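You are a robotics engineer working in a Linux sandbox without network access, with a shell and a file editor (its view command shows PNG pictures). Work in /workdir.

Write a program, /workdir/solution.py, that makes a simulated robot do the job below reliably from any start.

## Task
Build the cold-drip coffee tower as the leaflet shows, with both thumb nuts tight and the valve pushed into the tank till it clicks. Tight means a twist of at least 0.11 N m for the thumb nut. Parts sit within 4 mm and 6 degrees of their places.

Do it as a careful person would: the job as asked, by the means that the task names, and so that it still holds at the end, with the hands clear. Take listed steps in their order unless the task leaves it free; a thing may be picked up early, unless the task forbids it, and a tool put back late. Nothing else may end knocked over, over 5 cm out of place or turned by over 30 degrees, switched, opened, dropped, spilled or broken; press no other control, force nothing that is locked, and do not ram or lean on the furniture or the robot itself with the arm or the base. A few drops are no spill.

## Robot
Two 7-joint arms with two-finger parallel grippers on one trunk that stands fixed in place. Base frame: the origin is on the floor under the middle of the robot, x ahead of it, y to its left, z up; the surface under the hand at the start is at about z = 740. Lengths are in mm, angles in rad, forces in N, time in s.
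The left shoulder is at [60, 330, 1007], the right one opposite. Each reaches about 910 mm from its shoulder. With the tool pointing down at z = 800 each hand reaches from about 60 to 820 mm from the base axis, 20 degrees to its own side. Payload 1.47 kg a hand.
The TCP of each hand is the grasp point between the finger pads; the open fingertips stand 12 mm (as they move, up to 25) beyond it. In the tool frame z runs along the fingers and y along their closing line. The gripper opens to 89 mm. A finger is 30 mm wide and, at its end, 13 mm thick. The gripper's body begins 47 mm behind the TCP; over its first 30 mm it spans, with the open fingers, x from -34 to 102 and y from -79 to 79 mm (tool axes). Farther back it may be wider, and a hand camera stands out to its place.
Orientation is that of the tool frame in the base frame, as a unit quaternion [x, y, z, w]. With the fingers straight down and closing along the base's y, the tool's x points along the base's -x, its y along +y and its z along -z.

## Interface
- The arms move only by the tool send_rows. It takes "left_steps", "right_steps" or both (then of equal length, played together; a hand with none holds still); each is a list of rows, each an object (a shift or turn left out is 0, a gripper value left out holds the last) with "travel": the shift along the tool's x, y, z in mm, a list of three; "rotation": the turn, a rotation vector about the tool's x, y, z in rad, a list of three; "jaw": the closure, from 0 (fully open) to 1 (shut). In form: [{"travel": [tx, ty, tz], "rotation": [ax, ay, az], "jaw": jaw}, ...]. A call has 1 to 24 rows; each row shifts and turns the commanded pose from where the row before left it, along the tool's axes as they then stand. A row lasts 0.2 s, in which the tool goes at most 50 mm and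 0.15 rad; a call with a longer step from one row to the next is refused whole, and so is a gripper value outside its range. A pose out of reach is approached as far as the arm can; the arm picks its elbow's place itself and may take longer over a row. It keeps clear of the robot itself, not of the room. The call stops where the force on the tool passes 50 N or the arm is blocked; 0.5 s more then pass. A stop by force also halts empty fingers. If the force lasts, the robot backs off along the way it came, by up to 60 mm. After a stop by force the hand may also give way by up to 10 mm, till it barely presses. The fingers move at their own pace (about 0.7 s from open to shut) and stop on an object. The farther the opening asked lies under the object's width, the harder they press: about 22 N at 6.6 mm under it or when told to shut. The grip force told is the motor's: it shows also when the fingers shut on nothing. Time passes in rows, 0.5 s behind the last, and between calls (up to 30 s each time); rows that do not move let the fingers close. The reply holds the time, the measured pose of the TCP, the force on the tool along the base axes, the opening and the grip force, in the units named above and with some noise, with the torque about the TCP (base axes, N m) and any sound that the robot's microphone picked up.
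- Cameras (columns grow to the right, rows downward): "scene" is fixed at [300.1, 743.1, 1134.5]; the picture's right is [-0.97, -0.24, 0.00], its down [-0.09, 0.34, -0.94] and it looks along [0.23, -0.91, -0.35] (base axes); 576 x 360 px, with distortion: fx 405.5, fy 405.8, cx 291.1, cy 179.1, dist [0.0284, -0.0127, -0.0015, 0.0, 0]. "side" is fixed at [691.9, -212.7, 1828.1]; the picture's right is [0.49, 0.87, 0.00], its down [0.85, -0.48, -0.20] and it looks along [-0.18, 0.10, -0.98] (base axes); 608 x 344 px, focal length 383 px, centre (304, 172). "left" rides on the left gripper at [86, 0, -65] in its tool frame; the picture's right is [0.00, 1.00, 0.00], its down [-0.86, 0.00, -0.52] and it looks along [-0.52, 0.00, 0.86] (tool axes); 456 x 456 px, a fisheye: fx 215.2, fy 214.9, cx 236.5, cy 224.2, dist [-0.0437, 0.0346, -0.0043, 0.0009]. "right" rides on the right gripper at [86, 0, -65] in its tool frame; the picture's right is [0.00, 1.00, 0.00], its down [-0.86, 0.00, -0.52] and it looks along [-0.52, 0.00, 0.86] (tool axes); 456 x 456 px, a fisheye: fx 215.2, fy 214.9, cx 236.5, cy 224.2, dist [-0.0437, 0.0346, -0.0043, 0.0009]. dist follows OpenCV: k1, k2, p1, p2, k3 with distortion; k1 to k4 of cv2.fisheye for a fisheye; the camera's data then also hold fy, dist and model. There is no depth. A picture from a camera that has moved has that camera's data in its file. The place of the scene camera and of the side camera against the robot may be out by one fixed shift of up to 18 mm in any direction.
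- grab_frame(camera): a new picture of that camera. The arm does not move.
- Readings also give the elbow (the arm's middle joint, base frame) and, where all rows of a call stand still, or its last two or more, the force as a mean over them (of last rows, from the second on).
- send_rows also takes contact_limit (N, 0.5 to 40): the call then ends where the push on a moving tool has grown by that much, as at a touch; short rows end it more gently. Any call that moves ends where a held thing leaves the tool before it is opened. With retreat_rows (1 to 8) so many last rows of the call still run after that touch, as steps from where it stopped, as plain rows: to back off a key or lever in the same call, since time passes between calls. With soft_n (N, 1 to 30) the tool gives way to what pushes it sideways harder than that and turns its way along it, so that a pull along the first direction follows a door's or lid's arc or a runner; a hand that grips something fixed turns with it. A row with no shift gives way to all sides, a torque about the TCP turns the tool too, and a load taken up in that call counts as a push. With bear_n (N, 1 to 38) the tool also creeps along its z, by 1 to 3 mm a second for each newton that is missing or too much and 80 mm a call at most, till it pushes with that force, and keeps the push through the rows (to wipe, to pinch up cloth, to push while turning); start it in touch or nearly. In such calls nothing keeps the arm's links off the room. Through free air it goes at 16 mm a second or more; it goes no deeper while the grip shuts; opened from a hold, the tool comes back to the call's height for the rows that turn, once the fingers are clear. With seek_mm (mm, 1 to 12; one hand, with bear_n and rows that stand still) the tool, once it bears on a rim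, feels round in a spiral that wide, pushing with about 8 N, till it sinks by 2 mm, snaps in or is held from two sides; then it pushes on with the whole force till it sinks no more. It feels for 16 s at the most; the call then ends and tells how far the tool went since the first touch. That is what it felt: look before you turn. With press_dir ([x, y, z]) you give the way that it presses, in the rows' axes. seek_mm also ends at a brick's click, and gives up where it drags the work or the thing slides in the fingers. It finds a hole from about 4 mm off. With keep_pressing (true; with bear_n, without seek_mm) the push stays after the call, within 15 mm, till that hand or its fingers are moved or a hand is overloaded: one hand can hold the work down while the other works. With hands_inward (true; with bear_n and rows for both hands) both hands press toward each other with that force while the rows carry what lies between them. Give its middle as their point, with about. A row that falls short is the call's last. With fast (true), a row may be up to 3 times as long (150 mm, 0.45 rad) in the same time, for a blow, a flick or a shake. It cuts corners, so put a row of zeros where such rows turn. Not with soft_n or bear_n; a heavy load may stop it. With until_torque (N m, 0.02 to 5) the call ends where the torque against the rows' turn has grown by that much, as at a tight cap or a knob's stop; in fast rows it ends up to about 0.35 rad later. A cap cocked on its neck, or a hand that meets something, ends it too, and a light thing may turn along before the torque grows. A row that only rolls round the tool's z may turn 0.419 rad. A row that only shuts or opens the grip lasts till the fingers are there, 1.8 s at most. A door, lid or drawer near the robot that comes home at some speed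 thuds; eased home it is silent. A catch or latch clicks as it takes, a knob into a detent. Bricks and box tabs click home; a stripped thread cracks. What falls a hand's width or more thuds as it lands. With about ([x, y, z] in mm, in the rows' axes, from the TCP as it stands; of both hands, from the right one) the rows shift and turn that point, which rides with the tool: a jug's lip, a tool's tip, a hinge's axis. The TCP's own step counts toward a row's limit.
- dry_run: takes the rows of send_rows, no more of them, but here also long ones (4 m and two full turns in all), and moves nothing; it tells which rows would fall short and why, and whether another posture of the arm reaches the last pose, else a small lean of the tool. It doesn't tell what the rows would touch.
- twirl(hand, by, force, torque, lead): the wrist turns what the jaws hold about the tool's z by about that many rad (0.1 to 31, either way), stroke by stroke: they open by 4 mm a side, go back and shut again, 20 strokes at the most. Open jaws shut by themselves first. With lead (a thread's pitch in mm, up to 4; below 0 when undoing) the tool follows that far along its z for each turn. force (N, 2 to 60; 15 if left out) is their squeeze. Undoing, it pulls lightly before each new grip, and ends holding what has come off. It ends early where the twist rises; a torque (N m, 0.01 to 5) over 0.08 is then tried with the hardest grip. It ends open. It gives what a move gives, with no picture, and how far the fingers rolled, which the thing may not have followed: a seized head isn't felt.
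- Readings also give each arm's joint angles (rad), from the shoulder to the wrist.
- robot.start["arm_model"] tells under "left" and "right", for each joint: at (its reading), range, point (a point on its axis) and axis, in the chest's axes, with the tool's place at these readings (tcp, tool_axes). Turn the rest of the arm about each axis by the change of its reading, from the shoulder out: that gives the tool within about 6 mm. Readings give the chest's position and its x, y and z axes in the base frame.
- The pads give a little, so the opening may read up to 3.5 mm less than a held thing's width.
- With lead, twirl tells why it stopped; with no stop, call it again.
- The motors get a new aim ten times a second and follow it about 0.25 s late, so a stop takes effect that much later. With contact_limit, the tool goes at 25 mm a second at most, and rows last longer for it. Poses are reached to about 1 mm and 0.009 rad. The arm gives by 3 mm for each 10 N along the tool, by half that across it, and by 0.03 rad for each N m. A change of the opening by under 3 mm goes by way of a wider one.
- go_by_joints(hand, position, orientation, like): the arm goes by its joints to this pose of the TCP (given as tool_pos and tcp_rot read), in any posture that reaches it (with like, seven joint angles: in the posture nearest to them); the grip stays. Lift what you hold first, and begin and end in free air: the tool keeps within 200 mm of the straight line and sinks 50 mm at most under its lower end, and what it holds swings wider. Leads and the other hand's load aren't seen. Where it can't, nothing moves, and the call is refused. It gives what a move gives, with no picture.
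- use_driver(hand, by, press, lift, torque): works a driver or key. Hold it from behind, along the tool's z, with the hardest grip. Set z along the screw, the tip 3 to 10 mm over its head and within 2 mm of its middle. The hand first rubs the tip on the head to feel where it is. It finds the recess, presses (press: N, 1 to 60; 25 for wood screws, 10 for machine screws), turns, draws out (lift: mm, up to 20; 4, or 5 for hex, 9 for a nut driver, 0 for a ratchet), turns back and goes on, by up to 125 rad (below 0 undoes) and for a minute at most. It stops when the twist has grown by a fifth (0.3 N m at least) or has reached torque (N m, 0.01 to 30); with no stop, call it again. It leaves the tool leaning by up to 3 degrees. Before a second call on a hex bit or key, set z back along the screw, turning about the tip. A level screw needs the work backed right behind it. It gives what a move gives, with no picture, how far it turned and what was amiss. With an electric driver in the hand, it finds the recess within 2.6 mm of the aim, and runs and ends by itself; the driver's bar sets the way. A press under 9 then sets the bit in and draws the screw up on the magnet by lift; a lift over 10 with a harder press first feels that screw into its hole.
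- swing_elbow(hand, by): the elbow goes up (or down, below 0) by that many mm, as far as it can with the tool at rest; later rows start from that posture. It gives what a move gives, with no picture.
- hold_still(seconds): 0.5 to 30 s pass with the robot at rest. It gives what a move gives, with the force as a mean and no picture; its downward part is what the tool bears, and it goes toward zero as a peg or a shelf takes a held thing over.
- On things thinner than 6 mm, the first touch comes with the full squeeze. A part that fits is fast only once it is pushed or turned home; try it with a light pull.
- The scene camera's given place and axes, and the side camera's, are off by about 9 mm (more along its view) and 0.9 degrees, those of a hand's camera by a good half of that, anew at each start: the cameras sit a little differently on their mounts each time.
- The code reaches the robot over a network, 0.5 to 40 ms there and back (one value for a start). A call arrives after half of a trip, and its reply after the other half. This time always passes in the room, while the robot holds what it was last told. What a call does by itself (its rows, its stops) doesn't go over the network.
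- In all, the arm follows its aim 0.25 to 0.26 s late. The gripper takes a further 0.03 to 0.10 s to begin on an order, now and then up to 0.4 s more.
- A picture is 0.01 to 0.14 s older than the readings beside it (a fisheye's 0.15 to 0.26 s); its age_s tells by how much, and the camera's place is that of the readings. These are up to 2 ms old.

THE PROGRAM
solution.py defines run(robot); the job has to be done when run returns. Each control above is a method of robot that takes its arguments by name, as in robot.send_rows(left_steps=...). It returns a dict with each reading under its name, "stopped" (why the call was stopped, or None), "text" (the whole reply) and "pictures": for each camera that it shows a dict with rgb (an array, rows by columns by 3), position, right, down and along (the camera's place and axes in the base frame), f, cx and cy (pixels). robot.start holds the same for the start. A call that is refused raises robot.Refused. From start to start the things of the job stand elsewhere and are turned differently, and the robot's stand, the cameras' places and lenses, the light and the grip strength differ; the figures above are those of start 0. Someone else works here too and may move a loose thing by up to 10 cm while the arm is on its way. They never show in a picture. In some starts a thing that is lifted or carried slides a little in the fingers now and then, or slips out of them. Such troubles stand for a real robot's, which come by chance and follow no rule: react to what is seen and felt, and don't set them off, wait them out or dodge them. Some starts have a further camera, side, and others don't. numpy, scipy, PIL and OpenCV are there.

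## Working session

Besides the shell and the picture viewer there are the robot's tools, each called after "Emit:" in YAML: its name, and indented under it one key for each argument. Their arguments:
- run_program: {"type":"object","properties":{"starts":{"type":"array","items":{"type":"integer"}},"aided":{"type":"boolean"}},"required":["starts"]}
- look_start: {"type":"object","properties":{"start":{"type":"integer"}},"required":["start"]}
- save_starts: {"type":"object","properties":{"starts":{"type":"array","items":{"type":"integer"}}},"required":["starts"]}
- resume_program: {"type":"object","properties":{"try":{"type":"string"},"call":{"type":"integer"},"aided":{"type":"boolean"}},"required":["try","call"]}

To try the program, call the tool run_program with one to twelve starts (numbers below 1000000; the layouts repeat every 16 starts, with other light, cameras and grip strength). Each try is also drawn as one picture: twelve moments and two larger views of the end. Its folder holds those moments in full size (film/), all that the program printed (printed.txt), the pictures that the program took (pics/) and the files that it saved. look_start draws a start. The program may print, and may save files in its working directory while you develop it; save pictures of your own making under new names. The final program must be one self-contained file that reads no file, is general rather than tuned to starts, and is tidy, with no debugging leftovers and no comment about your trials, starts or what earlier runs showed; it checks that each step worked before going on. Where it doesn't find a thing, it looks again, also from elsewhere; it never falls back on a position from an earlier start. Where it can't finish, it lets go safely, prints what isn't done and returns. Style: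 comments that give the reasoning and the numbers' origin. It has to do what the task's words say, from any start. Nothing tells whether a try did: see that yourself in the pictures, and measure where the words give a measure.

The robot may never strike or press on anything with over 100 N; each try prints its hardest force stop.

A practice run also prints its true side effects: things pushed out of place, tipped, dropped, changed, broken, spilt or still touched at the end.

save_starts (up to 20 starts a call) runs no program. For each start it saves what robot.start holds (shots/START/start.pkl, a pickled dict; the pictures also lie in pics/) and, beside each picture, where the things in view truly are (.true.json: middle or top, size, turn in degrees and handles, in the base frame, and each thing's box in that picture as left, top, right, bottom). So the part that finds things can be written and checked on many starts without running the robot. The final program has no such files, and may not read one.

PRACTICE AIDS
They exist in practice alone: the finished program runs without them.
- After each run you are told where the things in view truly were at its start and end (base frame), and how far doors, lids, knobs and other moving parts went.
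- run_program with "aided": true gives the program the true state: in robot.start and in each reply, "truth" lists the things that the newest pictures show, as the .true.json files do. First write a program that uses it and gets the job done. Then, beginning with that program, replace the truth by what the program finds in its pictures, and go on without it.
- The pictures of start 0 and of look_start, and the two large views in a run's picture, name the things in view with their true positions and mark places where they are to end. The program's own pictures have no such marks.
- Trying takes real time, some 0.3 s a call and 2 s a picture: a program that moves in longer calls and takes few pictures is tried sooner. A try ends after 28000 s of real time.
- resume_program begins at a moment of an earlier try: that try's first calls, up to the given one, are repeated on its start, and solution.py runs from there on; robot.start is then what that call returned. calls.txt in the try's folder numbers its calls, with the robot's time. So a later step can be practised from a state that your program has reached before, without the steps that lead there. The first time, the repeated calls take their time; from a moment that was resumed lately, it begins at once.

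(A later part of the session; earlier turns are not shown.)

```bash
cd /workdir; cat src/30_arm.py src/40_world.py
```

```text
# ------------------------------------------------------------------ the arms

JAW_OPEN = 88.9
REACH = 641.0       # upper arm and forearm add up to 648 mm; the rest is kept for small corrections
TOUCH = 4.0         # N that count as a touch; the force reading scatters by 0.7 N
TOOL_DOWN = pitch(math.pi)        # fingers down, camera on the robot's side


def finger_tip(gap):
    """How far the tips stand beyond the TCP: 12 mm when open, and they swing on links of 55 mm."""
    return math.sqrt(55.0 ** 2 - (35.5 - (JAW_OPEN - gap) / 2) ** 2) - 30.0


def hand_balls(gap):
    """The gripper as balls (x, y, z, radius) in the tool frame: (fingers, body)."""
    tip, fingers, body = finger_tip(gap), [], []
    for side in (-1, 1):
        fingers += [(x, side * (gap / 2 + 3.2), tip - 3 - back, 3.2)
                    for x in (-12, -4, 4, 12) for back in (0, 8, 16, 24, 32)]
        fingers += [(x, side * (gap / 2 + 7), tip - back, 6.5) for x in (-4, 4) for back in (10, 20, 30)]
        body += [(x, side * (gap / 2 + 12), tip - 46, 11) for x in (-5, 5)]
        body += [(0, side * (gap / 2 + 21), tip - 58, 11), (0, side * 70, -56, 13), (0, side * 68, -74, 15)]
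        body += [(x, side * y, -63, 16) for x in (-15, 0, 15) for y in (11, 34)]
        body += [(0, side * 12, -92, 35)]
    body += [(0, 0, -125, 39), (0, 0, -160, 42), (0, 0, -200, 46), (0, 0, -250, 52)]
    body += [(-46, 0, -95, 18), (-46, 0, -110, 18)]                                     # plug box
    body += [(93, 0, -81, 21), (45, 0, -116, 7), (57, 0, -108, 7), (69, 0, -101, 7)]    # camera, bracket
    return np.array(fingers, float), np.array(body, float)


def hand_outline(gap):
    """What the hand's own camera sees of it, as the corners of some boxes in the tool frame."""
    tip, half = finger_tip(gap), gap / 2
    boxes = [((-15, 15), (half, half + 7), (tip - 38, tip)), ((-8, 8), (half, half + 14), (tip - 38, tip - 3)),
             ((-16, 16), (half + 1, half + 24), (tip - 58, tip - 36)), ((-20, 20), (half - 8, half + 32), (-75, tip - 52))]
    # The body comes in strips, since a fisheye bends its long edge.
    boxes += [((-30, 33), (y, y + 12.5), (-110, -47)) for y in np.arange(0, 50, 12.5)]
    return [np.array(list(itertools.product(x, np.multiply(y, side), z))) for x, y, z in boxes for side in (-1, 1)]


class Arm:
    """One arm: its kinematics, its last readings and its plain moves."""

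    def __init__(self, robot, side, readings):
        self.robot, self.side, self.readings = robot, side, readings
        model = robot.start["arm_model"][side]
        chest = np.eye(4)
        chest[:3, :3] = np.array(robot.start["chest axes"]).T
        chest[:3, 3] = robot.start["chest position"]
        self.at = np.array(model["at"])
        self.low, self.high = np.array(model["range"]).T
        self.points = carry(chest, np.array(model["point"]))
        self.axes = unit(np.array(model["axis"]) @ chest[:3, :3].T)
        tool = np.eye(4)
        tool[:3, :3] = Rotation.from_matrix(np.array(model["tool_axes"]).T).as_matrix()
        tool[:3, 3] = model["tcp"]
        self.tool_at = chest @ tool
        self.shoulder = self.points[0]
        self.aim = self.tool        # the commanded pose, which rows add to
        self.load = self.grip = None        # the thing held, and its pose in the tool frame
        self.fallen = None                  # a load that was lost and has not been looked for yet
        self.clicked = False                # whether a catch was heard since this was last reset

    def read(self, name):
        return self.readings[f"{self.side}_{name}"]

    @property
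    def tool(self):
        return pose(self.read("tool_pos"), Rotation.from_quat(self.read("tcp_rot")).as_rotvec())

    @property
    def joints(self):
        return np.array(self.read("joint angles"))

    @property
    def gap(self):
        return self.read("finger_gap")

    def forward(self, joints):
        """Tool poses, and each joint's point and axis, for a stack of postures."""
        count = len(joints)
        turn, shift = np.tile(np.eye(3), (count, 1, 1)), np.zeros((count, 3))
        points, axes = np.empty((count, 7, 3)), np.empty((count, 7, 3))
        for i in range(7):
            points[:, i], axes[:, i] = turn @ self.points[i] + shift, turn @ self.axes[i]
            cross = np.cross(np.eye(3), self.axes[i])
            angle = (joints[:, i] - self.at[i])[:, None, None]
            turn = turn @ (np.eye(3) + np.sin(angle) * cross + (1 - np.cos(angle)) * (cross @ cross))
            shift = points[:, i] - turn @ self.points[i]
        moved = np.tile(np.eye(4), (count, 1, 1))
        moved[:, :3, :3], moved[:, :3, 3] = turn, shift
        return moved @ self.tool_at, points, axes

    def stretch(self, tools):
        """The least distance of the wrist from the shoulder for some tool poses.

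        By the arm's model the wrist lies 247 mm behind the TCP and 76 mm off the tool's axis.
        """
        away = self.shoulder - tools[..., :3, 3] + 247 * tools[..., :3, 2]
        along = np.sum(away * tools[..., :3, 2], -1)
        return np.hypot(np.sqrt(np.sum(away ** 2, -1) - along ** 2) - 76, along)

    def solve(self, tools, seeds=None):
        """Postures for a stack of tool poses, and which of them are sound.

        Without seeds the elbow is drawn upward, away from the things on the table.
        Sound means: reached, off the joint limits and short of full stretch.
        """
        if seeds is None:
            away = tools[:, :3, 3] - 150 * tools[:, :3, 2] - self.shoulder
            joints = np.tile([0.0, 0.2, 0.0, 1.8, 0.0, 1.2, 0.0], (len(tools), 1))
            joints[:, 0] = np.arctan2(away[:, 1], away[:, 0]) * np.sign(self.axes[0, 2])
            reached, _, axes = self.forward(joints)
            twist = np.swapaxes(reached[:, :3, :3], 1, 2) @ tools[:, :3, :3]
            joints[:, 6] = (np.arctan2(twist[:, 1, 0] - twist[:, 0, 1], twist[:, 0, 0] + twist[:, 1, 1])
                            * np.sum(axes[:, 6] * reached[:, :3, 2], 1))
            pulls = [0.02] * 12 + [0.002] * 6 + [0.0] * 12
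        else:
            joints, pulls = np.array(np.broadcast_to(seeds, (len(tools), 7))), [0.0] * 14
        liking = np.array([0.0, 0.0, 1.0, 0.0, 0.15, 0.0, 0.1])
        for pull in pulls:
            reached, points, axes = self.forward(joints)
            miss = np.hstack([(tools - reached)[:, :3, 3] / 300, turn_between(reached, tools)])
            rates = np.concatenate([np.cross(axes, reached[:, None, :3, 3] - points) / 300, axes], 2)
            normal = rates @ np.swapaxes(rates, 1, 2) + np.diag(pull * liking + 1e-3)
            step = np.linalg.solve(normal, rates @ miss[..., None] - (pull * liking * joints)[..., None])[..., 0]
            step *= np.minimum(1, 0.4 / (np.abs(step).max(1, keepdims=True) + 1e-9))
            joints = np.clip(joints + step, self.low + 0.12, self.high - 0.12)
        stretch = np.linalg.norm(points[:, 4] - self.shoulder, axis=1)
        return joints, (np.abs(miss).max(1) < 2e-3) & (stretch < REACH) & (np.abs(joints[:, 2]) < 1.5)

    def link_balls(self, points):
        """Upper arm, forearm and wrist as balls, from the joints' points."""
        elbow, wrist = points[:, 3], points[:, 4]
        centres = [(self.shoulder + elbow) / 2] + [elbow + f * (wrist - elbow) for f in (0, 0.2, 0.4, 0.6, 0.8, 1)]
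        return np.stack(centres, 1), np.array([70.0, 80, 70, 60, 55, 60, 68])

    def call(self, name, **arguments):
        reply = getattr(self.robot, name)(**arguments)
        self.readings.update(reply)
        self.clicked |= bool(re.search("heard:.*(click|snap)", reply["text"]))
        # The opening reads up to 3.5 mm under the width of what is held.
        if self.load and self.gap < self.load.kind.width - 5:
            self.fallen, self.load, self.aim = self.load, None, self.tool
            self.fallen.pose = self.tool @ self.grip
            raise Slip(f"the {self.fallen.kind.name} has left the fingers")
        return reply

    def play(self, poses, **options):
        """Plays one row to each of some poses."""
        rows, before = [], self.aim
        for after in poses:
            step = inverse(before) @ after
            rows.append({"travel": step[:3, 3].tolist(),
                         "rotation": Rotation.from_matrix(step[:3, :3]).as_rotvec().tolist()})
            before = after
        calls = math.ceil(len(rows) / 24)
        for i in range(calls):
            some = rows[i * len(rows) // calls:(i + 1) * len(rows) // calls]
            reply = self.call("send_rows", **{f"{self.side}_steps": some}, **options)
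            if reply["stopped"]:
                break
        if reply["stopped"] or sweep(self.tool, before) > 9:
            self.aim = self.tool        # the robot goes on from where the tool stands
        elif "contact_limit" in options:
            self.aim = before
        else:
            # Each move ends about 0.5 mm and 0.002 rad off at random, so only a part of that miss is taken to last.
            miss = inverse(before) @ self.tool
            self.aim = before @ pose(0.3 * miss[:3, 3], 0.4 * turn_between(np.eye(4), miss))
        return reply

    def line(self, target, step=30.0, **options):
        """Moves the tool straight to a pose, in rows of at most step mm."""
        return self.play(steps_between(self.aim, target, step), **options)

    def feel(self, target, force=TOUCH):
        """Moves the tool slowly toward a pose till the force on it has grown by so much."""
        way = unit((target - self.aim)[:3, 3])
        reply = self.line(target, 4, contact_limit=force)
        if reply["stopped"]:
            # At a touch the commanded pose stays on the line, as far along as the tool got.
            self.aim = shifted(target, way * (way @ (self.tool - target)[:3, 3]))
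        return reply

    def follow(self, postures, target, step):
        """Leads the tool along straight lines of the joints, and at last exactly to the target."""
        poses = []
        for first, last in zip(postures, postures[1:]):
            tools = self.forward(np.linspace(first, last, 101))[0]
            # A row may turn 0.15 rad; the last two rows of a line are half as long, for the corner.
            rows = np.maximum(np.linalg.norm(np.diff(tools[:, :3, 3], axis=0), axis=1) / step,
                              np.linalg.norm(turn_between(tools[:-1], tools[1:]), axis=1) / 0.13)
            rows = np.append(0, np.cumsum(rows + 1e-6))
            count = math.ceil(rows[-1])
            shares = np.interp(np.r_[0.5, 1:count, count - 0.5, count] / count, rows / rows[-1], np.linspace(0, 1, 101))
            poses += list(self.forward(first + shares[:, None] * (last - first))[0])
        poses = steps_between(self.aim, poses[0], step) + poses[1:-1]
        return self.play(poses + steps_between(poses[-1], target, step))

    def adopt(self, joints):
        """Takes up a planned posture at the present pose; the tool swings on the way, so it needs free air."""
        try:
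            self.call("go_by_joints", hand=self.side, position=self.aim[:3, 3].tolist(), like=joints.tolist(),
                      orientation=Rotation.from_matrix(self.aim[:3, :3]).as_quat().tolist())
        except self.robot.Refused:
            pass        # the posture that it has serves as long as the moves don't fall short

    def open_to(self, gap):
        closure = float(np.clip(1 - gap / JAW_OPEN, 0, 1))
        return self.call("send_rows", **{f"{self.side}_steps": [{"jaw": closure}]})


# ------------------------------------------------------------------ the world and ways through it

TRAVEL_ROOM = 16.0      # mm kept free on fast ways: the arm cuts corners, and far things are known to 3 mm
TRUNK = 140.0           # the bench that carries the arms, and their feet on it, end at this x
ABOVE_LOOSE = 155.0     # a TCP that high passes over the tallest loose thing, the valve of 131 mm in its holder


class World:
    """The things that have been seen, as obstacles over the table."""

    def __init__(self, things=()):
        self.things = list(things)
        self.front = 0.0        # x of the boards' near edges; the table ends just before them

    def of_kind(self, *kinds):
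        return [thing for thing in self.things if thing.kind in kinds]

    def clearance(self, centres, radii, skip=(), most=60.0):
        """The least distance of each set of balls (n x k x 3) from the table and the things."""
        radii = np.broadcast_to(radii, centres.shape[:2])
        best = np.minimum(centres[..., 2] - radii - TABLE, most)
        low, high = centres - radii[..., None] - most, centres + radii[..., None] + most
        for thing in self.things:
            corners = carry(thing.pose, thing.kind.skin)
            least, greatest = corners.min(0), corners.max(0)
            near = np.ones(best.shape, bool)
            for axis in (2, 1, 0):
                near &= (low[..., axis] < greatest[axis]) & (high[..., axis] > least[axis])
            if thing not in skip and near.any():
                local = carry(inverse(thing.pose), centres[near])
                best[near] = np.minimum(best[near], thing.kind.distance(local) - radii[near])
        return best.min(1)

    def room_for(self, tools, balls, skip=()):
        """Clearance of balls (x, y, z, radius) that ride on each of some poses; the robot's trunk counts too."""
        flat, rooms = tools.reshape(-1, 4, 4), [[]]
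        for i in range(0, len(flat), 600):
            centres = carry(flat[i:i + 600], balls[:, :3])
            trunk = (centres[..., 0] - balls[:, 3]).min(1) - TRUNK
            rooms.append(np.minimum(self.clearance(centres, balls[:, 3], skip, most=30.0), trunk))
        return np.concatenate(rooms).reshape(tools.shape[:-2])

    def room_for_arm(self, arm, joints):
        """Clearance of the whole arm with its load, in each of some postures."""
        tools, points, _ = arm.forward(joints)
        balls, skip = np.vstack(hand_balls(arm.gap)), ()
        if arm.load:
            balls, skip = np.vstack([balls, arm.load.kind.balls(arm.grip)]), (arm.load,)
        return np.minimum(self.room_for(tools, balls, skip), self.clearance(*arm.link_balls(points), skip, most=30.0))

    def route(self, arm, goal):
        """Postures, joined by straight lines of the joints, that take the arm to a posture unharmed."""
        ends = np.array([arm.joints, goal])
        rooms, tools = self.room_for_arm(arm, ends), arm.forward(ends)[0]

        def free(joints):
            """Which postures have room enough; near a tight end, it need only grow with the way from there."""
            needed = (rooms - 2 + 0.15 * sweep(arm.forward(joints)[0][:, None], tools)).min(1)
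            return self.room_for_arm(arm, joints) > np.minimum(needed, TRAVEL_ROOM)

        plain = apart(*tools) < 120 or not arm.load and tools[:, 2, 3].min() > TABLE + ABOVE_LOOSE
        if plain and self.cheapest_way(arm, ends, np.array([[0, 1]]), free):
            return ends
        for count in (200, 700):
            nodes = self.waypoints(arm, ends, count)
            nodes = np.vstack([ends, nodes[free(nodes)]])
            places = arm.forward(nodes)[0]
            spans = sweep(places[:, None], places[None]) + 40 * np.abs(nodes[:, None] - nodes[None]).max(-1)
            pairs = {(min(i, j), max(i, j)) for i, row in enumerate(spans) for j in np.argsort(row)[1:10]}
            way = self.cheapest_way(arm, nodes, np.array(sorted(pairs | {(0, 1)})), free)
            if way:
                # A second search among the way's own nodes cuts its needless corners.
                nodes = nodes[[0, 1] + way[1:-1]]
                return nodes[self.cheapest_way(arm, nodes, np.transpose(np.triu_indices(len(nodes), 1)), free)]
        raise Setback("there is no free way for the arm")

    @staticmethod
    def waypoints(arm, ends, count):
        """Postures scattered along the line between two end postures, and some straight above these."""
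        random = np.random.default_rng(count)
        places = arm.forward(ends)[0][:, :3, 3]
        along, turned = np.clip(random.uniform(-0.15, 1.15, (2, count, 1)), 0, 1)
        turned = (along + turned * 0.6 - 0.3).clip(0, 1)
        spots = places[0] + along * (places[1] - places[0]) + random.normal(0, 45 + count / 10, (count, 3))
        spots[:, 2] = places[:, 2].min() + random.uniform(0, 1, count) ** 1.7 * (1230 - places[:, 2].min())
        heights = np.multiply.outer(np.arange(25, 330, 25), UP)
        spots = np.vstack([spots, places[0] + heights, places[1] + heights])
        turned = np.vstack([turned, np.repeat([[0.0], [1.0]], len(heights), 0)])
        seeds = ends[0] + turned * (ends[1] - ends[0])
        tools = arm.forward(seeds)[0]
        tools[:, :3, 3] = spots
        joints, sound = arm.solve(tools, seeds)
        return joints[sound]

    def cheapest_way(self, arm, nodes, pairs, free):
        """The best chain of free edges from node 0 to node 1, as node numbers; empty if there is none.

        A load is best carried low and well over the table, where a fall does the least harm.
        An empty hand is best above all loose things, wherever someone may have put them.
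        """
        first, last = nodes[pairs[:, 0]], nodes[pairs[:, 1]]
        ends = [arm.forward(joints)[0] for joints in (first, (first + last) / 2, last)]
        lengths = sweep(ends[0], ends[1]) + sweep(ends[1], ends[2])
        counts = np.ceil(lengths / 18).astype(int) + 1
        edge = np.repeat(np.arange(len(pairs)), counts)
        share = np.concatenate([(np.arange(n) + 0.5) / n for n in counts])[:, None]
        joints = first[edge] + share * (last - first)[edge]
        blocked = np.concatenate([~free(joints[i:i + 1500]) for i in range(0, len(joints), 1500)])
        tools = arm.forward(joints)[0]
        if arm.load:
            load = (tools @ arm.grip)[:, :3, 3]
            risk = 1 + (load[:, 2] - TABLE) / 50 + np.clip(self.front + 70 - load[:, 0], 0, 120) / 10
        else:
            risk = 1 + np.clip(TABLE + ABOVE_LOOSE - tools[:, 2, 3], 0, 50) / 10
        costs = np.bincount(edge, risk) / counts * lengths + 40
        graph = np.zeros((len(nodes), len(nodes)))
        graph[pairs[:, 0], pairs[:, 1]] = costs * (np.bincount(edge, blocked) == 0)
        before = dijkstra(graph, directed=False, indices=1, return_predecessors=True)[1]
        way = [0]
        while way[-1] != 1 and before[0] >= 0:
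            way.append(int(before[way[-1]]))
        return way if before[0] >= 0 else []
```

```bash
cd /workdir; cat src/45_plan.py
```

```text
# ------------------------------------------------------------------ holds, and the ways to and from them

GATE_ROOM = TRAVEL_ROOM + 2
TAKING, LEAVING = 13.0, 7.0     # by how many mm the fingers stand wider than a thing that they come to, or leave
SLANTS = ((0,), (15, -15, 30, -30), (45, -45, 60, -60), (75, -75, 90, -90, 105, -105, 120, -120))


def hand(gap):
    """The whole hand as balls; its body is made 2 mm fatter, as it is known less well than the fingers."""
    fingers, body = hand_balls(min(gap, JAW_OPEN))
    return np.vstack([fingers, body + [0, 0, 0, 2]])


def room_from(kind, holds, balls):
    """Clearance between a thing and balls that ride on some poses in its frame."""
    return (kind.distance(carry(holds, balls[:, :3])) - balls[:, 3]).min(-1)


@functools.cache
def holds_of(kind, slant):
    """Tool poses in a kind's frame that grip its waist, pitched by slant degrees; the best come first.

    Returns them with their merits, and with the number of the upright line that each has its fingertips on.
    """
    waist, tip = kind.waist, finger_tip(kind.width)
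    half = waist.half[2]
    # Rolled by 11 degrees, the pads meet a shelf's diagonal squarely; that adds 40 mm of reach.
    lines = np.array(list(itertools.product((0, 5, -5, 10, -10, 15, -15), (0,)) if kind.round
                          else itertools.product((0, 8, -8, 16, -16, 26, -26, 44, -44, 64, -64), (0, 0.19, -0.19))))
    heights = np.arange(max(-half - 5.5, half - 38), half + 10, 1.0 if half < 10 else 2.0)
    line = np.repeat(np.arange(len(lines)), len(heights))
    (x, roll), z = lines[line].T, np.tile(heights, len(lines))
    holds = (pose(waist.centre, np.outer(roll, [1, 0, 0])) @ pose(np.c_[x, 0 * x, z])
             @ pitch(math.radians(slant)) @ TOOL_DOWN @ pose([0, 0, -tip]))
    # The pads, 30 by 38 mm, touch the waist along a line on either side; cover is the length of it in mm.
    touch = np.array([(0, side * waist.half[1], up) for side in (-1, 1) for up in np.arange(0.25 - half, half, 0.5)])
    touch = waist.centre + touch + np.outer(x * (not kind.round), [1, 0, 0])[:, None]
    across, _, along = np.moveaxis(carry(inverse(holds), touch), -1, 0)
    on_pad = (np.abs(across) < 14) & (along < tip) & (along > tip - 36)
    cover = on_pad.reshape(len(holds), 2, -1).sum(2).min(1) / 2
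    aside = np.abs((across * on_pad).sum(1) / (on_pad.sum(1) + 1e-9))
    merits = (np.minimum(cover, 16) + 0.2 * cover - 0.25 * aside - 0.12 * np.abs(x)
              - 0.08 * abs(slant) - 30 * np.abs(roll))
    good = np.flatnonzero((cover >= 6) & (room_from(kind, holds, hand(kind.width + 5)) > 1.5))
    good = good[np.argsort(-merits[good])]
    return holds[good], merits[good], line[good]


def turns_of(kind, frame):
    """The poses in which a thing looks the same as in one; one of them has its y level."""
    if not kind.round:
        return frame @ spin(np.array([0, math.pi]))
    axis = frame[:3, 2]
    first = math.atan2(axis[1], axis[0]) if lean_of(frame) > 3 else 0.0
    return along_axis(frame[:3, 3], axis) @ spin(first + np.arange(24) * math.pi / 12)


class Visit:
    """How an arm takes or leaves a thing: the tool's pose there, and the two gates at which free travel ends.

    The empty gate lies back along the fingers, the loaded one straight above. Each has its posture.
    """

    def __init__(self, arm, hold, tools, postures, cost):
        self.arm, self.hold, self.cost, self.merit = arm, hold, cost, 0.0
        self.empty, self.tool, self.loaded = tools
        self.empty_posture, _, self.loaded_posture = postures


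def best_visit(world, arm, thing, frames, hold, spare, slack=0.0):
    """The best visit to a thing that is, or is to be, in one of some poses; None if none is free and in reach.

    slack lessens the room asked for: a hold that has been measured must not fail by a hair.
    """
    kind, skip = thing.kind, (thing,)
    opened, shut = hand(kind.width + spare), hand(kind.width)
    frames = frames[arm.stretch(frames @ hold) < REACH]
    frames = frames[world.room_for(frames @ hold, np.vstack([opened, shut]), skip) > 1 - 2 * slack]
    if not len(frames):
        return None
    steps = np.outer(np.arange(0, 280, 10), UP)
    backed, lifted = frames[:, None] @ hold @ pose(-steps), pose(steps) @ frames[:, None]
    # Empty hands travel wide open, so a gate has room for that too.
    both = np.vstack([opened, hand(JAW_OPEN)])
    out, up = world.room_for(backed, opened, skip), world.room_for(lifted @ hold, shut, skip)
    gates = [np.minimum(world.room_for(backed, both, skip), room_from(kind, hold @ pose(-steps), both)),
             np.minimum(up, world.room_for(lifted, kind.balls(np.eye(4)), skip))]
    back, rise = ((room >= GATE_ROOM).argmax(1) for room in gates)
    # At the first step the fingertips may be just above what the thing stands on; from then on it's sideways room.
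    room = np.array([min(out[i, 1:back[i] + 2].min(), up[i, 1:rise[i] + 2].min()) for i in range(len(frames))])
    each = np.arange(len(frames))
    tools = np.stack([backed[each, back], frames @ hold, lifted[each, rise] @ hold], 1)
    stretch = arm.stretch(tools).max(1)
    good = np.flatnonzero((back > 0) & (rise > 0) & (room > 2.5 - slack) & (stretch < REACH - 3 + 3 * slack))
    if not len(good):
        return None
    tools, postures, sound, seeds = tools[good], [], True, None
    for stage in range(3):
        seeds, reached = arm.solve(tools[:, stage], seeds)
        sound = sound & reached & (world.clearance(*arm.link_balls(arm.forward(seeds)[1])) > 15)
        postures.append(seeds)
    postures = np.stack(postures, 1)
    # Room counts most; then come a wrist far from its stop, a bent arm, an upright tool and a short way.
    costs = (-np.minimum(room[good], 8) + 8 * np.maximum(np.abs(postures[..., 6]).max(1) - 2.2, 0)
             + 0.1 * np.maximum(stretch[good] - 605, 0) + 3 * tools[:, 1, 2, 2]
             + np.abs(postures[:, 1] - arm.joints)[:, 3:].max(1) + np.where(sound, 0, np.inf))
    best = costs.argmin()
    return Visit(arm, hold, tools[best], postures[best], costs[best]) if sound[best] else None


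def plan_carry(world, arms, thing, place, slants=SLANTS):
    """The visit that takes a thing up in such a way that the same arm can put it in a place; None if there is none."""
    kind = thing.kind
    ends = (turns_of(kind, thing.pose), TAKING), (turns_of(kind, place), LEAVING)
    for tier in slants:
        options = []
        for slant, arm in itertools.product(tier, arms):
            holds, merits, lines = holds_of(kind, slant)
            # A quick look at the two ends alone sorts out most holds.
            left = np.arange(len(holds))
            for frames, spare in ends:
                tools = frames @ holds[left, None]
                free = arm.stretch(shifted(tools, 20 * UP)) < REACH - 3
                balls = np.vstack([hand(kind.width + spare), hand(kind.width)])
                free[free] = world.room_for(tools[free], balls, (thing,)) > 1
                left = left[free.any(1)]
            for i in left[np.sort(np.unique(lines[left], return_index=True)[1])][:2 if kind.round else 8]:
                leave = best_visit(world, arm, thing, ends[1][0], holds[i], LEAVING)
                take = leave and best_visit(world, arm, thing, ends[0][0], holds[i], TAKING)
                if take:
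                    take.merit = merits[i]
                    options.append((take.cost + leave.cost - take.merit, take))
        if options:
            return min(options, key=lambda option: option[0])[1]
    return None


def resting_places(world, arms, thing):
    """Free and level places for a thing to stand upright in; those that both arms reach best come first."""
    kind = thing.kind
    headings = [0.0] if kind.round else np.arange(6) * math.pi / 6
    x, y, z, heading = np.array(list(itertools.product(
        world.front + np.arange(75, 300, 15), np.arange(-360, 361, 15), TABLE + np.array([0, 8]), headings))).T
    places = pose(np.c_[x, y, z], np.outer(heading, UP))
    # Probes 14 mm over its footprint, and a little beyond, must all be just that far from anything.
    footprint = np.unique(np.vstack([kind.skin[:, :2] + 5 * unit(kind.skin[:, :2]), [0, 0]]).round(), axis=0)
    probes = carry(places, np.c_[footprint, np.full(len(footprint), 14)])
    room = world.clearance(probes.reshape(-1, 1, 3), 0.0, (thing,), most=20.0).reshape(len(places), -1)
    places = places[np.abs(room - 14).max(1) < 0.6]
    tools = shifted(places @ TOOL_DOWN, 40 * UP)
    costs = (np.maximum(np.max([arm.stretch(tools) for arm in arms], 0), 540) - 2 * world.room_for(tools, hand(JAW_OPEN), (thing,))
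             + 0.15 * np.linalg.norm(places[:, :3, 3] - thing.middle, axis=1))
    chosen = []
    for place in places[np.argsort(costs)]:
        if len(chosen) < 8 and all(sweep(place, other) > 50 for other in chosen + [thing.pose]):
            chosen.append(place)
    return chosen


def plan_way(world, arms, thing, seat):
    """How a thing gets to its seat: the visit that takes it up, and the place of a stop on the way; None for none.

    A stop, with a new grip and perhaps the other arm, is worth it where that gives a much better hold.
    """
    direct, origin = plan_carry(world, arms, thing, seat), thing.pose
    if thing.kind in STEADY and not (direct and direct.merit > holds_of(thing.kind, 0)[1][0] - 5):
        for stop in resting_places(world, arms, thing)[:3 if direct else 8]:
            thing.pose = stop
            onward = plan_carry(world, arms, thing, seat, SLANTS[:2])
            thing.pose = origin
            if onward and not (direct and direct.merit > onward.merit - 4):
                take = plan_carry(world, arms, thing, stop)
                if take:
                    return take, stop
    return direct, None
```

```bash
cd /workdir; cat src/50_scout.py
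```

```text
# ------------------------------------------------------------------ looking around

def zone(name, *solids):
    """An obstacle that stands for what has not been seen yet."""
    return Thing(Kind(name, solids), pose(TABLE * UP))


# Before the first look: anything up to the height of the stand, and of the leaflet farther back.
UNSEEN = zone("unseen", Slab(900, 1800, 0, 255, GLASS, "top", x=750), Slab(600, 1800, 0, 275, GLASS, x=1050))
UNSEEN_LOOSE = zone("unseen loose things", Slab(900, 1800, 0, 132, GLASS, "top", x=700))
WHOLE_TABLE = 240, -720, 1000, 720
CAMERA = np.array([86.0, 0.0, -65.0])       # a hand camera's place in the tool frame
LOOSE = VALVE, NUT, NUT, CHAMBER, CARAFE, TANK, LID, SPREADER, FILTER      # the most striking come first


def over(spot, heading, back, height, tilt=0.0):
    """The tool pose that has its camera at a height, back from a spot against a heading, and looking that way."""
    tool = spin(heading) @ pitch(-math.radians(tilt)) @ TOOL_DOWN
    place = np.array([spot[0] - back * math.cos(heading), spot[1] - back * math.sin(heading), height])
    return shifted(tool, place - tool[:3, :3] @ CAMERA)


def around(spot, reach):
    return spot[0] - reach, spot[1] - reach, spot[0] + reach, spot[1] + reach


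class Scout:
    """Moves the arms through free air, and keeps the world's things up to date with their cameras.

    The fixed cameras are too far off and too coarse for parts of a few millimetres' play.
    """

    def __init__(self, robot):
        self.robot, self.readings = robot, dict(robot.start)
        self.arms = [Arm(robot, side, self.readings) for side in ("left", "right")]
        self.cameras = {arm: Camera(robot.start["pictures"][arm.side]) for arm in self.arms}
        self.world = World()
        self.parked = set()
        self.tower = []         # the stand, and the parts that are in place on it
        self.mirages = []       # things that seemed to be somewhere, and at a close look were not

    def go(self, arm, target, posture):
        """Takes an arm to a pose on a free way; the other arm makes room first."""
        for other in self.arms:
            if other is not arm and other not in self.parked:
                self.park(other)
        self.parked.discard(arm)
        self.travel(arm, target, posture)

    def travel(self, arm, target, posture):
        for _ in range(2):
            # A load goes at 125 mm/s, an empty hand at 225 mm/s.
            stopped = arm.follow(self.world.route(arm, posture), target, 25 if arm.load else 45)["stopped"]
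            if stopped:
                raise Setback(f"the {arm.side} arm was stopped on its way: {stopped}")
            # The robot picks the elbow's place itself, and may so wind the wrist up or let the elbow sink.
            astray = np.abs(arm.joints - posture)[3:].max() > 0.6
            if astray and not arm.load and self.world.room_for_arm(arm, arm.joints[None])[0] > 29:
                arm.adopt(posture)
            if sweep(arm.tool, target) < 9:
                return
        raise Setback(f"the {arm.side} arm fell short of its goal")

    def park(self, arm):
        """Takes an arm up and to its own side, out of the other's way."""
        side = np.sign(arm.shoulder[1])
        target = pose([270, side * 470, 1130]) @ spin(side * math.radians(120)) @ TOOL_DOWN
        self.travel(arm, target, arm.solve(target[None])[0][0])
        self.parked.add(arm)

    def view(self, arm):
        # A fisheye's picture is up to 0.26 s old, and the arm takes as long to come to rest.
        arm.call("hold_still", seconds=0.5)
        picture = self.robot.grab_frame(camera=arm.side)["pictures"][arm.side]
        view = View(self.cameras[arm], picture, arm.tool, arm.gap)
        if view.camera.white is not None:
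            view.develop(arm.load and Thing(arm.load.kind, arm.grip))
        return view

    def view_from(self, arm, choices):
        """A view from the first of some poses that is in reach and high over all things, in a list; or none."""
        choices = np.array(choices)
        postures, sound = arm.solve(choices)
        rooms = np.minimum(self.world.room_for_arm(arm, postures), World([UNSEEN_LOOSE]).room_for_arm(arm, postures))
        for i in np.flatnonzero(sound & (rooms > GATE_ROOM) & (np.abs(postures[:, 6]) < 2.8)):
            self.go(arm, choices[i], postures[i])
            return [self.view(arm)]
        return []

    def bearing(self, spot, arm=None):
        """An arm, if none is given the one nearer to a spot, and the heading from its shoulder there."""
        arm = arm or min(self.arms, key=lambda arm: np.linalg.norm(arm.shoulder[:2] - spot[:2]))
        return arm, math.atan2(spot[1] - arm.shoulder[1], spot[0] - arm.shoulder[0])

    def high_ring(self, spot, arm=None):
        """Six views all round a spot from above everything. Their tilts differ, which the calibration needs."""
        (arm, bearing), views = self.bearing(spot, arm), []
        for heading, tilt, back in (30, 15, 200), (90, -15, 110), (150, 0, 140), (210, -15, 100), (270, 15, 190), (330, 0, 170):
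            tool = over(spot, bearing + math.radians(heading), back, 0.0, tilt)
            views += self.view_from(arm, [shifted(tool, (height - tool[2, 3]) * UP) for height in (1060, 1085, 1120)])
        return views

    def low_ring(self, spot, headings=(325, 255, 180, 105, 35)):
        """Views all round a spot from as low as the loose things allow."""
        (arm, bearing), views = self.bearing(spot), []
        changes = sorted(itertools.product((0, -15, 15, -30, 30), (0, -50, 40, -100), (0, 40, 80, 130)),
                         key=lambda change: np.abs(change) @ [1.5, 1, 1])
        for heading in headings:
            views += self.view_from(arm, [over(spot, bearing + math.radians(heading + turn), 130 + back, 975 + up)
                                          for turn, back, up in changes])
        return views

    def boards(self):
        """The middles of the two boards and the spot between them, and the area in which parts may lie."""
        boards = self.world.of_kind(GLASS_BOARD, SHELF_BOARD)
        corners = np.vstack([carry(board.pose, board.kind.skin) for board in boards])
        (near, right, _), (far, left, _) = corners.min(0), corners.max(0)
        return np.linspace(boards[0].middle, boards[1].middle, 3), (near - 50, right - 130, far + 130, left + 130)

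    def survey(self):
        """Calibrates the cameras, and finds first the large things from high up and then the small ones."""
        world = self.world
        for arm in self.arms:
            arm.line(shifted(arm.aim, max(0.0, 1075 - arm.aim[2, 3]) * UP))
        world.things, views = [UNSEEN], []
        for arm, spot in zip(self.arms, ((530, 150), (530, -300))):
            ring = self.high_ring(np.array(spot))
            self.cameras[arm].calibrate(ring)
            for view in ring:
                view.develop()
            views += ring
        large = []
        for kind in GLASS_BOARD, SHELF_BOARD, STAND, OAK_SHELF, BLACK_SHELF, LEAFLET, TRAY:
            thing = find(kind, views, large, WHOLE_TABLE)
            for spot in (580, -100), (480, 330), (480, -450):
                if not thing and kind is not TRAY:      # the tray stands aside, and only matters where it shows
                    views += self.high_ring(np.array(spot))
                    thing = find(kind, views, large, WHOLE_TABLE)
            if not thing and kind is not TRAY:
                raise Missing(kind)
            large += [thing] if thing else []
        world.things, self.tower = large, large[2:3]
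        # The shelf board looks the same either way round, but for the risers that the shelves hide.
        if carry(inverse(large[1].pose), large[3].middle[None] / 2 + large[4].middle / 2)[0, 0] < 0:
            large[1].pose = large[1].pose @ spin(math.pi)
        for camera in self.cameras.values():
            refine_mount(camera, views, large[:5], large)
        spots, area = self.boards()
        world.front = area[0] + 50
        views += self.low_ring(spots[0]) + self.low_ring(spots[1], (40, 140, 220, 320)) + self.low_ring(spots[2])
        found = [self.take_in(find(kind, views, world.things, area)) for kind in LOOSE]
        for kind, thing in zip(LOOSE, found):
            if not thing:
                self.search(kind)

    def take_in(self, thing):
        self.world.things += [thing] if thing else []
        return thing

    def search(self, kind, near=None):
        """Looks for a thing whose place is unknown: first near a spot, then all over the table and on the shelves."""
        (spots, area), views = self.boards(), []
        rounds = [([near], around(near, 190), CLEAR)] if near is not None else []
        rounds += [(spots + [-50, 0, 0], area, CLEAR), (spots + [110, 0, 0], area, SURE),
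                   (spots * [1, 1.6, 1], WHOLE_TABLE, SURE)]
        for spots, area, least in rounds:
            for spot in spots:
                views += self.low_ring(spot, (340, 290, 215, 145, 70, 20)) if kind.round else self.high_ring(spot)
            thing = find(kind, views, self.world.things, area, least, self.mirages)
            if not thing and kind.round:
                if area is rounds[0][1] and any(part.kind in SHELVES for part in self.tower):
                    views += self.high_ring(self.tower[0].middle)
                finds = (find_on(shelf, kind, views, self.world.things) for shelf in self.world.of_kind(*SHELVES))
                thing = next(filter(None, finds), None)
            if self.take_in(thing):
                return thing
        self.mirages.clear()
        raise Missing(kind)

    def glance(self, arm, thing):
        """Three close views of a thing: from where the hand stands, and from two free places beside that."""
        home, views = arm.aim, [self.view(arm)]
        moves = np.array(list(itertools.product((0, -45), (-50, 0, 50), (0, -40), (-0.8, 0, 0.8))))
        choices = home @ pose(moves[:, :3], np.outer(moves[:, 3], UP))
        postures, sound = arm.solve(choices, arm.joints)
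        sound &= self.world.room_for_arm(arm, postures) > TRAVEL_ROOM
        # The hand and its load fill the same part of every picture, so the first one tells what they would hide.
        points = carry(thing.pose, thing.kind.edges[:, :3])
        shown = views[0].cells(carry(home @ inverse(choices), points))[2].mean(1)
        eyes, taken = carry(choices, CAMERA[None])[:, 0], [views[0].pose[:3, 3]]
        for _ in range(2):
            novelty = np.linalg.norm(eyes[:, None] - taken, axis=2).min(1)
            worth = sound * (shown + 0.2) * np.minimum(novelty, 75) / np.linalg.norm(eyes - thing.middle, axis=1)
            best = worth.argmax()
            if worth[best] > 0:
                self.go(arm, choices[best], postures[best])
                views.append(self.view(arm))
                taken.append(eyes[best])
        return views

    def confirm(self, thing, views):
        """Whether close views show a loose thing about where it was; if so, its pose is measured anew."""
        mark, seen = find_close(thing, views, [other for other in self.world.things if other is not thing])
        if mark > SURE:
            thing.pose = seen.pose
        else:
            self.mirages.append(Thing(thing.kind, thing.pose))
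        return mark > SURE

    def find_again(self, thing, views=()):
        """Brings up to date the place of a thing that has been moved or has fallen."""
        print(f"Looking for the {thing.kind.name} again.")
        self.world.things.remove(thing)
        seen = len(views) > 2 and find(thing.kind, views, self.world.things, around(thing.middle, 130), CLEAR, self.mirages)
        seen = self.take_in(seen) or self.search(thing.kind, thing.middle)
        self.world.things[self.world.things.index(seen)], thing.pose = thing, seen.pose

    def strays(self, views):
        """The loose things of which some views should give a good sight, and show nothing."""
        strays = []
        for thing in self.world.things:
            if thing.kind in LOOSE + STEADY and thing not in self.tower and all(thing is not arm.load for arm in self.arms):
                good = best_views(thing, views, self.world.things, least=0.5 / 330)
                if len(good) > 1:
                    trial = Thing(thing.kind, thing.pose)
                    others = [other for other in self.world.things if other is not thing]
                    fit([trial], good, others, FLAT)
                    if certainty(trial, good, others, thing.kind.key.colour != PALE) < 0.4 * SURE:
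                        strays.append(thing)
        return strays

    def check_tower(self, arm, views, host):
        """Measures the tower's place anew, and that of one part within its play. Tells if it is about where it was."""
        stand, loose = self.tower[0], [thing for thing in self.world.things if thing not in self.tower]
        mark, seen = find_tower(self.tower, views, loose)
        if mark < SURE:
            views = self.high_ring(stand.middle, arm)
            mark, seen = find_tower(self.tower, views, loose)
        if mark < SURE:
            raise Missing(STAND)
        stayed, move = sweep(stand.pose, seen.pose) < 12, seen.pose @ inverse(stand.pose)
        for thing in self.tower:
            thing.pose = move @ thing.pose
        if host is not stand:
            fit([host], views, self.world.things, (1, 1, 0.3, 0.01, 0.01, 0.01), reaches=(1.5, 1.2, 1))
        return stayed

    def check_stand(self):
        stand = self.tower[0]
        self.check_tower(None, self.high_ring(stand.middle), stand)
```

```bash
cd /workdir; cat src/60_build.py
```

```text
# ------------------------------------------------------------------ building

TWIST = 0.16        # N m for the nuts: the 0.11 asked for, and twice the scatter of the torque reading
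# Where a part doesn't go in at the measured place, it is tried on a spiral around it, with points about 1 mm
# apart. The spiral reaches 7 mm along the pads, where a load may have slid unseen, and 2 mm across them.
SPIRAL = sorted(((x + 0.6 * (y % 2), y, 0) for x in np.arange(-6, 7) * 1.2 for y in range(-2, 3)),
                key=lambda point: math.hypot(point[0] / 2.5, point[1]))[:41]


class Builder(Scout):
    """Carries out the leaflet's steps."""

    def __init__(self, robot):
        super().__init__(robot)
        self.done = []

    def build(self):
        self.survey()
        self.persist(self.check_stand)
        for step in STEPS:
            if step in STEPS[:2]:       # later on, shelves are in the way of the fingers
                self.persist(self.bring_in_reach)
            self.persist(self.carry_out, step)
            self.done.append(step)
            print(f"The {step.kind.name} is in place.")

    def carry_out(self, step):
        if len(self.tower) - 1 == len(self.done):
            self.mount(step)
        if step.kind is NUT:
            self.tighten(step, self.tower[-1])

    def persist(self, action, *arguments):
        """Tries an action again and again, with the hands and the world set right in between."""
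        patience, upset = 9, False
        while patience > 0:
            try:
                if upset:
                    self.recover()
                return action(*arguments)
            except Setback as setback:
                print(f"Setback: {setback}.")
                # A search of the whole table is long, and worth only one repeat.
                patience, upset = patience - (5 if isinstance(setback, Missing) else 1), True
        raise Setback("the same step has failed again and again")

    def recover(self):
        """Frees the hands after a setback, and looks for what they have lost."""
        for arm in self.arms:
            if arm.load:
                self.put_down(arm)
            elif arm not in self.parked:
                self.withdraw(arm)
            if arm.fallen:
                fallen, arm.fallen = arm.fallen, None
                self.find_again(fallen)

    def withdraw(self, arm):
        """Backs an empty hand off along its fingers till it has room to open wide, and opens it."""
        backed = arm.tool @ pose(np.outer(np.arange(0, -280, -10), UP))
        free = self.world.room_for(backed, np.vstack([hand(arm.gap), hand(JAW_OPEN)]), (arm.fallen,)) >= GATE_ROOM
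        arm.aim = arm.tool
        arm.line(backed[free.argmax()], 12)
        arm.open_to(JAW_OPEN)

    def seat_of(self, step, height):
        """The pose of a part at some height over its place, centred on the part that takes it in."""
        host = self.host_of(step)
        middle = carry(host.pose, np.array([[step.x, 0, TABLE + step.entry - host.pose[2, 3]]]))[0]
        return pose([*middle[:2], TABLE + height], heading_of(self.tower[0].pose) * UP)

    def host_of(self, step):
        return next(thing for thing in self.tower if thing.kind is step.host)

    def mount(self, step):
        """Takes a loose part to its seat, by way of a stop if need be, and checks that it sits there."""
        loose = [thing for thing in self.world.of_kind(step.kind) if thing not in self.tower]
        part = loose[0] if loose else self.search(step.kind)
        for _ in range(4):
            arm, stop = self.take(part, self.seat_of(step, step.release))
            if stop is None:
                self.insert(arm, step)
                self.check_seat(arm, step, part, step.release if step.kind is NUT else step.seat)
                return self.tower.append(part)
            self.set_down(arm, [stop])
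        raise Setback(f"the {step.kind.name} gets no nearer to its place")

    def take(self, part, seat):
        """Has a close look at a part and lifts it. Returns the arm, and the stop that it is bound for or None."""
        for _ in range(4):
            visit, stop = plan_way(self.world, self.arms, part, seat)
            if not visit:
                self.find_again(part)
                raise Setback(f"no arm could take the {part.kind.name} from where it seemed to lie to its place")
            arm, before = visit.arm, part.pose
            self.go(arm, visit.empty, visit.empty_posture)
            views = self.glance(arm, part)
            lost = [] if self.confirm(part, views) else [part]
            lost += [thing for thing in self.strays(views) if thing is not part]
            for thing in lost:
                self.find_again(thing, views)
            same = not lost and apart(before, part.pose) < 6 and before[:3, 2] @ part.pose[:3, 2] > math.cos(0.07)
            visit = same and best_visit(self.world, arm, part, turns_of(part.kind, part.pose), visit.hold, TAKING, 0.5)
            if visit:
                self.grasp(visit, part)
                return arm, stop
        raise Setback(f"the {part.kind.name} isn't seen twice in the same place")

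    def reach_in(self, visit, gap):
        """Brings the open fingers from their gate to either side of a thing, feeling for anything in the way."""
        arm = visit.arm
        self.go(arm, visit.empty, visit.empty_posture)
        arm.open_to(gap)
        arm.feel(visit.tool)
        if apart(arm.tool, visit.tool) > 5:
            raise Setback("the fingers met something on their way in")

    def grasp(self, visit, part):
        arm = visit.arm
        self.reach_in(visit, part.kind.width + TAKING)
        arm.open_to(0.0)
        if not -4 < arm.gap - part.kind.width < 3:
            width = arm.gap
            arm.open_to(part.kind.width + TAKING)
            raise Setback(f"the fingers shut to {width:.0f} mm, which is not the {part.kind.name}'s width")
        # The pads centre the part between them and square it with themselves.
        grip = inverse(visit.hold)
        grip[[0, 2], 3] += (inverse(arm.tool) @ visit.tool)[[0, 2], 3]
        arm.load, arm.grip = part, grip
        arm.line(visit.loaded, 8)

    def bring_over(self, arm, places):
        """Carries the load to the gate above the first of some places that its hold allows."""
        for place in places:
            visit = best_visit(self.world, arm, arm.load, turns_of(arm.load.kind, place), inverse(arm.grip), LEAVING, 1.5)
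            if visit:
                self.go(arm, visit.loaded, visit.loaded_posture)
                return visit
        raise Setback(f"the {arm.load.kind.name} can't be put in its place as it is held")

    def bring_to_tower(self, arm, step):
        # Fingertips that stand out below a load that has slid may keep it from the last of its way.
        return self.bring_over(arm, [self.seat_of(step, step.release + height) for height in (0, 2.5, 5)])

    def check_grip(self, arm, views):
        arm.grip = measure_grip(arm.load.kind, arm.grip, [view.from_hand() for view in views])

    def let_go(self, visit):
        arm = visit.arm
        part, arm.load = arm.load, None
        part.pose = arm.tool @ arm.grip
        arm.open_to(part.kind.width + LEAVING)
        arm.line(shifted(arm.aim, (visit.empty - visit.tool)[:3, 3]), 10)
        arm.open_to(JAW_OPEN)

    def set_down(self, arm, places):
        """Stands the load on the table or on a board."""
        # Where the fingertips stand out below a load that has slid, it has to drop the last few millimetres.
        places = [shifted(place, height * UP) for height in (0, 4, 9) for place in places]
        self.bring_over(arm, places)
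        self.check_grip(arm, [self.view(arm)])
        visit, part = self.bring_over(arm, places), arm.load
        arm.feel(shifted(visit.tool, -2 * UP))
        self.let_go(visit)
        part.pose = visit.tool @ arm.grip

    def put_down(self, arm):
        """Gets rid of a load that can't go to its seat: upright on a free place, or else where it came from."""
        self.set_down(arm, resting_places(self.world, self.arms, arm.load) * (arm.load.kind in STEADY) + [arm.load.pose])

    def insert(self, arm, step):
        """Measures the hold and the tower from just above it, and lowers the load into its place."""
        host, part = self.host_of(step), arm.load
        self.bring_to_tower(arm, step)
        try:
            for _ in range(2):
                views = self.glance(arm, host)
                self.check_grip(arm, views)
                stayed, visit = self.check_tower(arm, views, host), self.bring_to_tower(arm, step)
                if stayed:
                    break
            if step.kind is NUT:
                self.feel_grip(visit, step)
                visit = self.bring_to_tower(arm, step)
            arm.clicked = False
            self.lower(visit, step)
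            # The pads begin to slip on the valve's knob at about 15 N.
            for force in (8, 13):
                if step.kind is VALVE and not arm.clicked:
                    arm.feel(shifted(arm.aim, -8 * UP), force)
            self.let_go(visit)
        except Slip as slip:
            print(f"Setback: {slip}; it may have fallen into its place.")
            self.withdraw(arm)
            part.pose, arm.fallen = self.seat_of(step, step.release), None
        if step.kind is VALVE and not arm.clicked:
            raise Setback("the valve gave no click")

    def feel_grip(self, visit, step):
        """Corrects a nut's place in the fingers by setting it on the rod's end, 7 mm beside its bore.

        A nut sinks only 6 mm onto its rod, and its distance from the camera is about as much in doubt.
        """
        arm = visit.arm
        beside = shifted(visit.tool, 7 * visit.tool[:3, 1] + (TABLE + step.entry - (visit.tool @ arm.grip)[2, 3]) * UP)
        arm.line(shifted(beside, 9 * UP), 6)
        touched = arm.feel(shifted(beside, -7 * UP))["stopped"]
        nut = arm.tool @ arm.grip
        error, sight = TABLE + step.entry - nut[2, 3], unit(nut[:3, 3] - carry(arm.tool, CAMERA[None])[0])
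        if touched and abs(error) > 1.5:
            way = UP + 7 * sight[2] * sight     # the variance is 7 times as great along the line of sight
            arm.grip = inverse(arm.tool) @ shifted(nut, error * way / way[2])
        arm.line(visit.loaded, 6)

    def lower(self, visit, step):
        """Lowers the load to its depth by feel: it gives way where it rubs, and tries elsewhere where it stands up."""
        arm, along = visit.arm, np.cross(visit.tool[:3, 1], UP)
        spiral = np.array(SPIRAL) @ [along, np.cross(UP, along), UP]
        depth = TABLE + step.entry - (visit.tool @ arm.grip)[2, 3]
        centre, point, least = np.zeros(3), 0, math.inf
        arm.line(shifted(visit.tool, (depth + 6) * UP), 6)
        for _ in range(2 * len(spiral)):
            offset = (arm.aim - visit.tool)[:3, 3] * [1, 1, 0] * math.isfinite(least)
            arm.feel(shifted(visit.tool, offset - 2 * UP))
            # A rim stops a part at its entry, and a shoulder at least 10 mm short.
            short = arm.tool[2, 3] - visit.tool[2, 3]
            if short < np.clip(depth / 2, 1.5, 5) or arm.clicked and step.kind is VALVE:
                return
            if short < least - 4:       # it is a stage deeper in than before
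                centre, point, least = offset, 0, short
            arm.call("hold_still", seconds=0.5)
            rub = np.array(arm.read("force")) * [1, 1, 0]
            if np.linalg.norm(rub) > 1.5:
                # The arm gives by 0.15 mm a newton; as much again makes some play.
                centre = offset + 0.3 * rub - spiral[point]
            elif point + 1 < len(spiral):
                point += 1
            else:
                break
            arm.line(shifted(arm.aim, 3 * UP))
            arm.feel(shifted(visit.tool, centre + spiral[point] + (short + 3) * UP))
        arm.line(shifted(arm.aim, (visit.loaded - arm.aim)[2, 3] * UP), 6)
        raise Setback(f"the {arm.load.kind.name} stops {short:.0f} mm above its place")

    def check_seat(self, arm, step, part, height):
        """Looks whether a part sits at a height over its place, within the 4 mm and 6 degrees that are allowed."""
        part.pose = self.seat_of(step, height)
        views = self.glance(arm, part)
        self.check_tower(arm, views, self.host_of(step))
        others, results = [thing for thing in self.world.things if thing is not part], []
        for guess in sorted({step.seat, step.release, step.entry}):
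            trial = Thing(part.kind, self.seat_of(step, guess))
            fit([trial], views, others, (3, 3, 3, 0.05, 0.05, 0.05))
            # Upright sides match at any height, so the one that the arm has felt counts for a little more.
            results.append((certainty(trial, views, others, by_colour=False) * (1.15 if guess == height else 1), trial))
        mark, seen = likeliest(results)
        self.marks = [mark for mark, _ in results]
        part.pose = seen.pose
        if mark < 0.6 * SURE:
            del self.tower[len(self.done) + 1:]
            self.find_again(part, views)
            raise Setback(f"the {part.kind.name} didn't stay in its place")
        off = apart(part.pose, self.seat_of(step, height))
        if off > 4 or lean_of(part.pose) > 6:
            raise Setback(f"the {part.kind.name} sits {off:.0f} mm and {lean_of(part.pose):.0f} degrees off its place")

    def upright_visit(self, thing, above, headings):
        """A visit straight from above, at one of some headings, with the fingertips so many mm over a thing's foot."""
        hold = pose((above + finger_tip(thing.kind.width)) * UP) @ TOOL_DOWN
        frames = pose(thing.pose[:3, 3], np.outer(headings, UP))
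        visits = [best_visit(self.world, arm, thing, frames, hold, LEAVING + 2, 0.5) for arm in self.arms]
        return min(filter(None, visits), key=lambda visit: visit.cost + 2 * (visit.arm in self.parked), default=None)

    def tighten(self, step, nut):
        """Turns a nut down its thread, of 1.5 mm pitch, till the twist is reached with the nut on the shelf."""
        for _ in range(2):
            visit = self.upright_visit(nut, 3.5, np.arange(24) * math.pi / 12)
            if not visit:
                raise Setback("no arm reaches the nut from straight above")
            arm = visit.arm
            if arm in self.parked:
                self.go(arm, visit.empty, visit.empty_posture)
                self.check_tower(arm, self.glance(arm, nut), nut)
        self.reach_in(visit, NUT.width + LEAVING + 2)
        # The nut takes four turns; each call makes two and a half.
        for _ in range(5):
            tight = "rose to the torque" in arm.call("twirl", hand=arm.side, by=15, torque=TWIST, lead=1.5)["text"]
            if tight:
                break
            # The tool follows the thread even where the nut doesn't; it must not come down on the shelf.
            arm.aim = arm.tool
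            arm.line(shifted(arm.aim, max(0.0, TABLE + step.seat + visit.hold[2, 3] - arm.aim[2, 3]) * UP))
        nut.pose = pose((arm.tool @ inverse(visit.hold))[:3, 3])
        self.withdraw(arm)
        self.check_seat(arm, step, nut, step.seat)
        if not tight:
            raise Setback("the nut doesn't get tight")

    def bring_in_reach(self):
        """Slides the stand nearer, as little as will do, if no arm could turn one of the nuts from straight above."""
        stand = self.tower[0]
        # The TCP is 297 mm over the table when the open fingers are well clear of a nut on its rod.
        nuts = pose([[x, 0, 297] for x in POSTS]) @ TOOL_DOWN

        def stretch(shift):
            return np.min([arm.stretch(shifted(stand.pose @ nuts, shift)) for arm in self.arms], 0).max()

        shifts = sorted(np.mgrid[-140:141:5, -140:141:5, 0:1].reshape(3, -1).T, key=np.linalg.norm)
        if stretch(0) > REACH - 5:
            # The stand turns a little as it is pulled, so it is brought farther where there is room.
            if not any(stretch(shift) < REACH - spare and self.slide_stand(shift)
                       for spare in (18, 8) for shift in shifts):
                print("There is no room to slide the stand nearer.")
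            elif stretch(0) > REACH - 5:
                raise Setback("the stand is still too far off")

    def slide_stand(self, shift):
        """Pulls the stand along by its leading rod, if its way is free."""
        stand = self.tower[0]
        way = pose(np.linspace(shift / 8, shift, 8))
        # The base's outline is held 9 mm up, so that the table keeps its distance and a board doesn't.
        if self.world.room_for(way @ shifted(stand.pose, 9 * UP), STAND.balls(np.eye(4)), self.tower).min() < 8:
            return False
        place = pose([max(POSTS, key=lambda x: x * stand.pose[:3, 0] @ shift), 0, 195])
        # The fingers close along the pull, so that they keep the stand from tipping.
        headings = math.atan2(shift[1], shift[0]) + np.array([-0.5, 0.5]) * math.pi
        visit = self.upright_visit(Thing(HANDLE, stand.pose @ place), 0.0, headings)
        if not visit:
            return False
        arm = visit.arm
        self.go(arm, visit.empty, visit.empty_posture)
        if not self.check_tower(arm, self.glance(arm, stand), stand):
            raise Setback("the stand was not where it had been")
        self.reach_in(self.upright_visit(Thing(HANDLE, stand.pose @ place), 0.0, headings) or visit, HANDLE.width + 9)
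        arm.open_to(0.0)
        start = arm.tool
        arm.feel(shifted(arm.aim, shift), 15)
        stand.pose = shifted(stand.pose, (arm.tool - start)[:3, 3] * [1, 1, 0])
        arm.open_to(HANDLE.width + 9)
        self.withdraw(arm)
        self.check_stand()
        return True

    def finish(self):
        """Leaves the hands empty and out of the way, and tells what is not done."""
        for arm in self.arms:
            try:
                if arm.load:
                    self.put_down(arm)
                if arm not in self.parked:
                    self.withdraw(arm)
                    self.park(arm)
            except (Setback, self.robot.Refused) as setback:
                print(f"The {arm.side} hand can't be taken out of the way: {setback}.")
        left = [step.kind.name for step in STEPS if step not in self.done]
        print("Not done: " + ", ".join(left) + "." if left else "The tower is built.")


def run(robot):
    builder = Builder(robot)
    try:
        builder.build()
    except (Setback, robot.Refused) as setback:
        print(f"Giving up: {setback}.")
    builder.finish()
```

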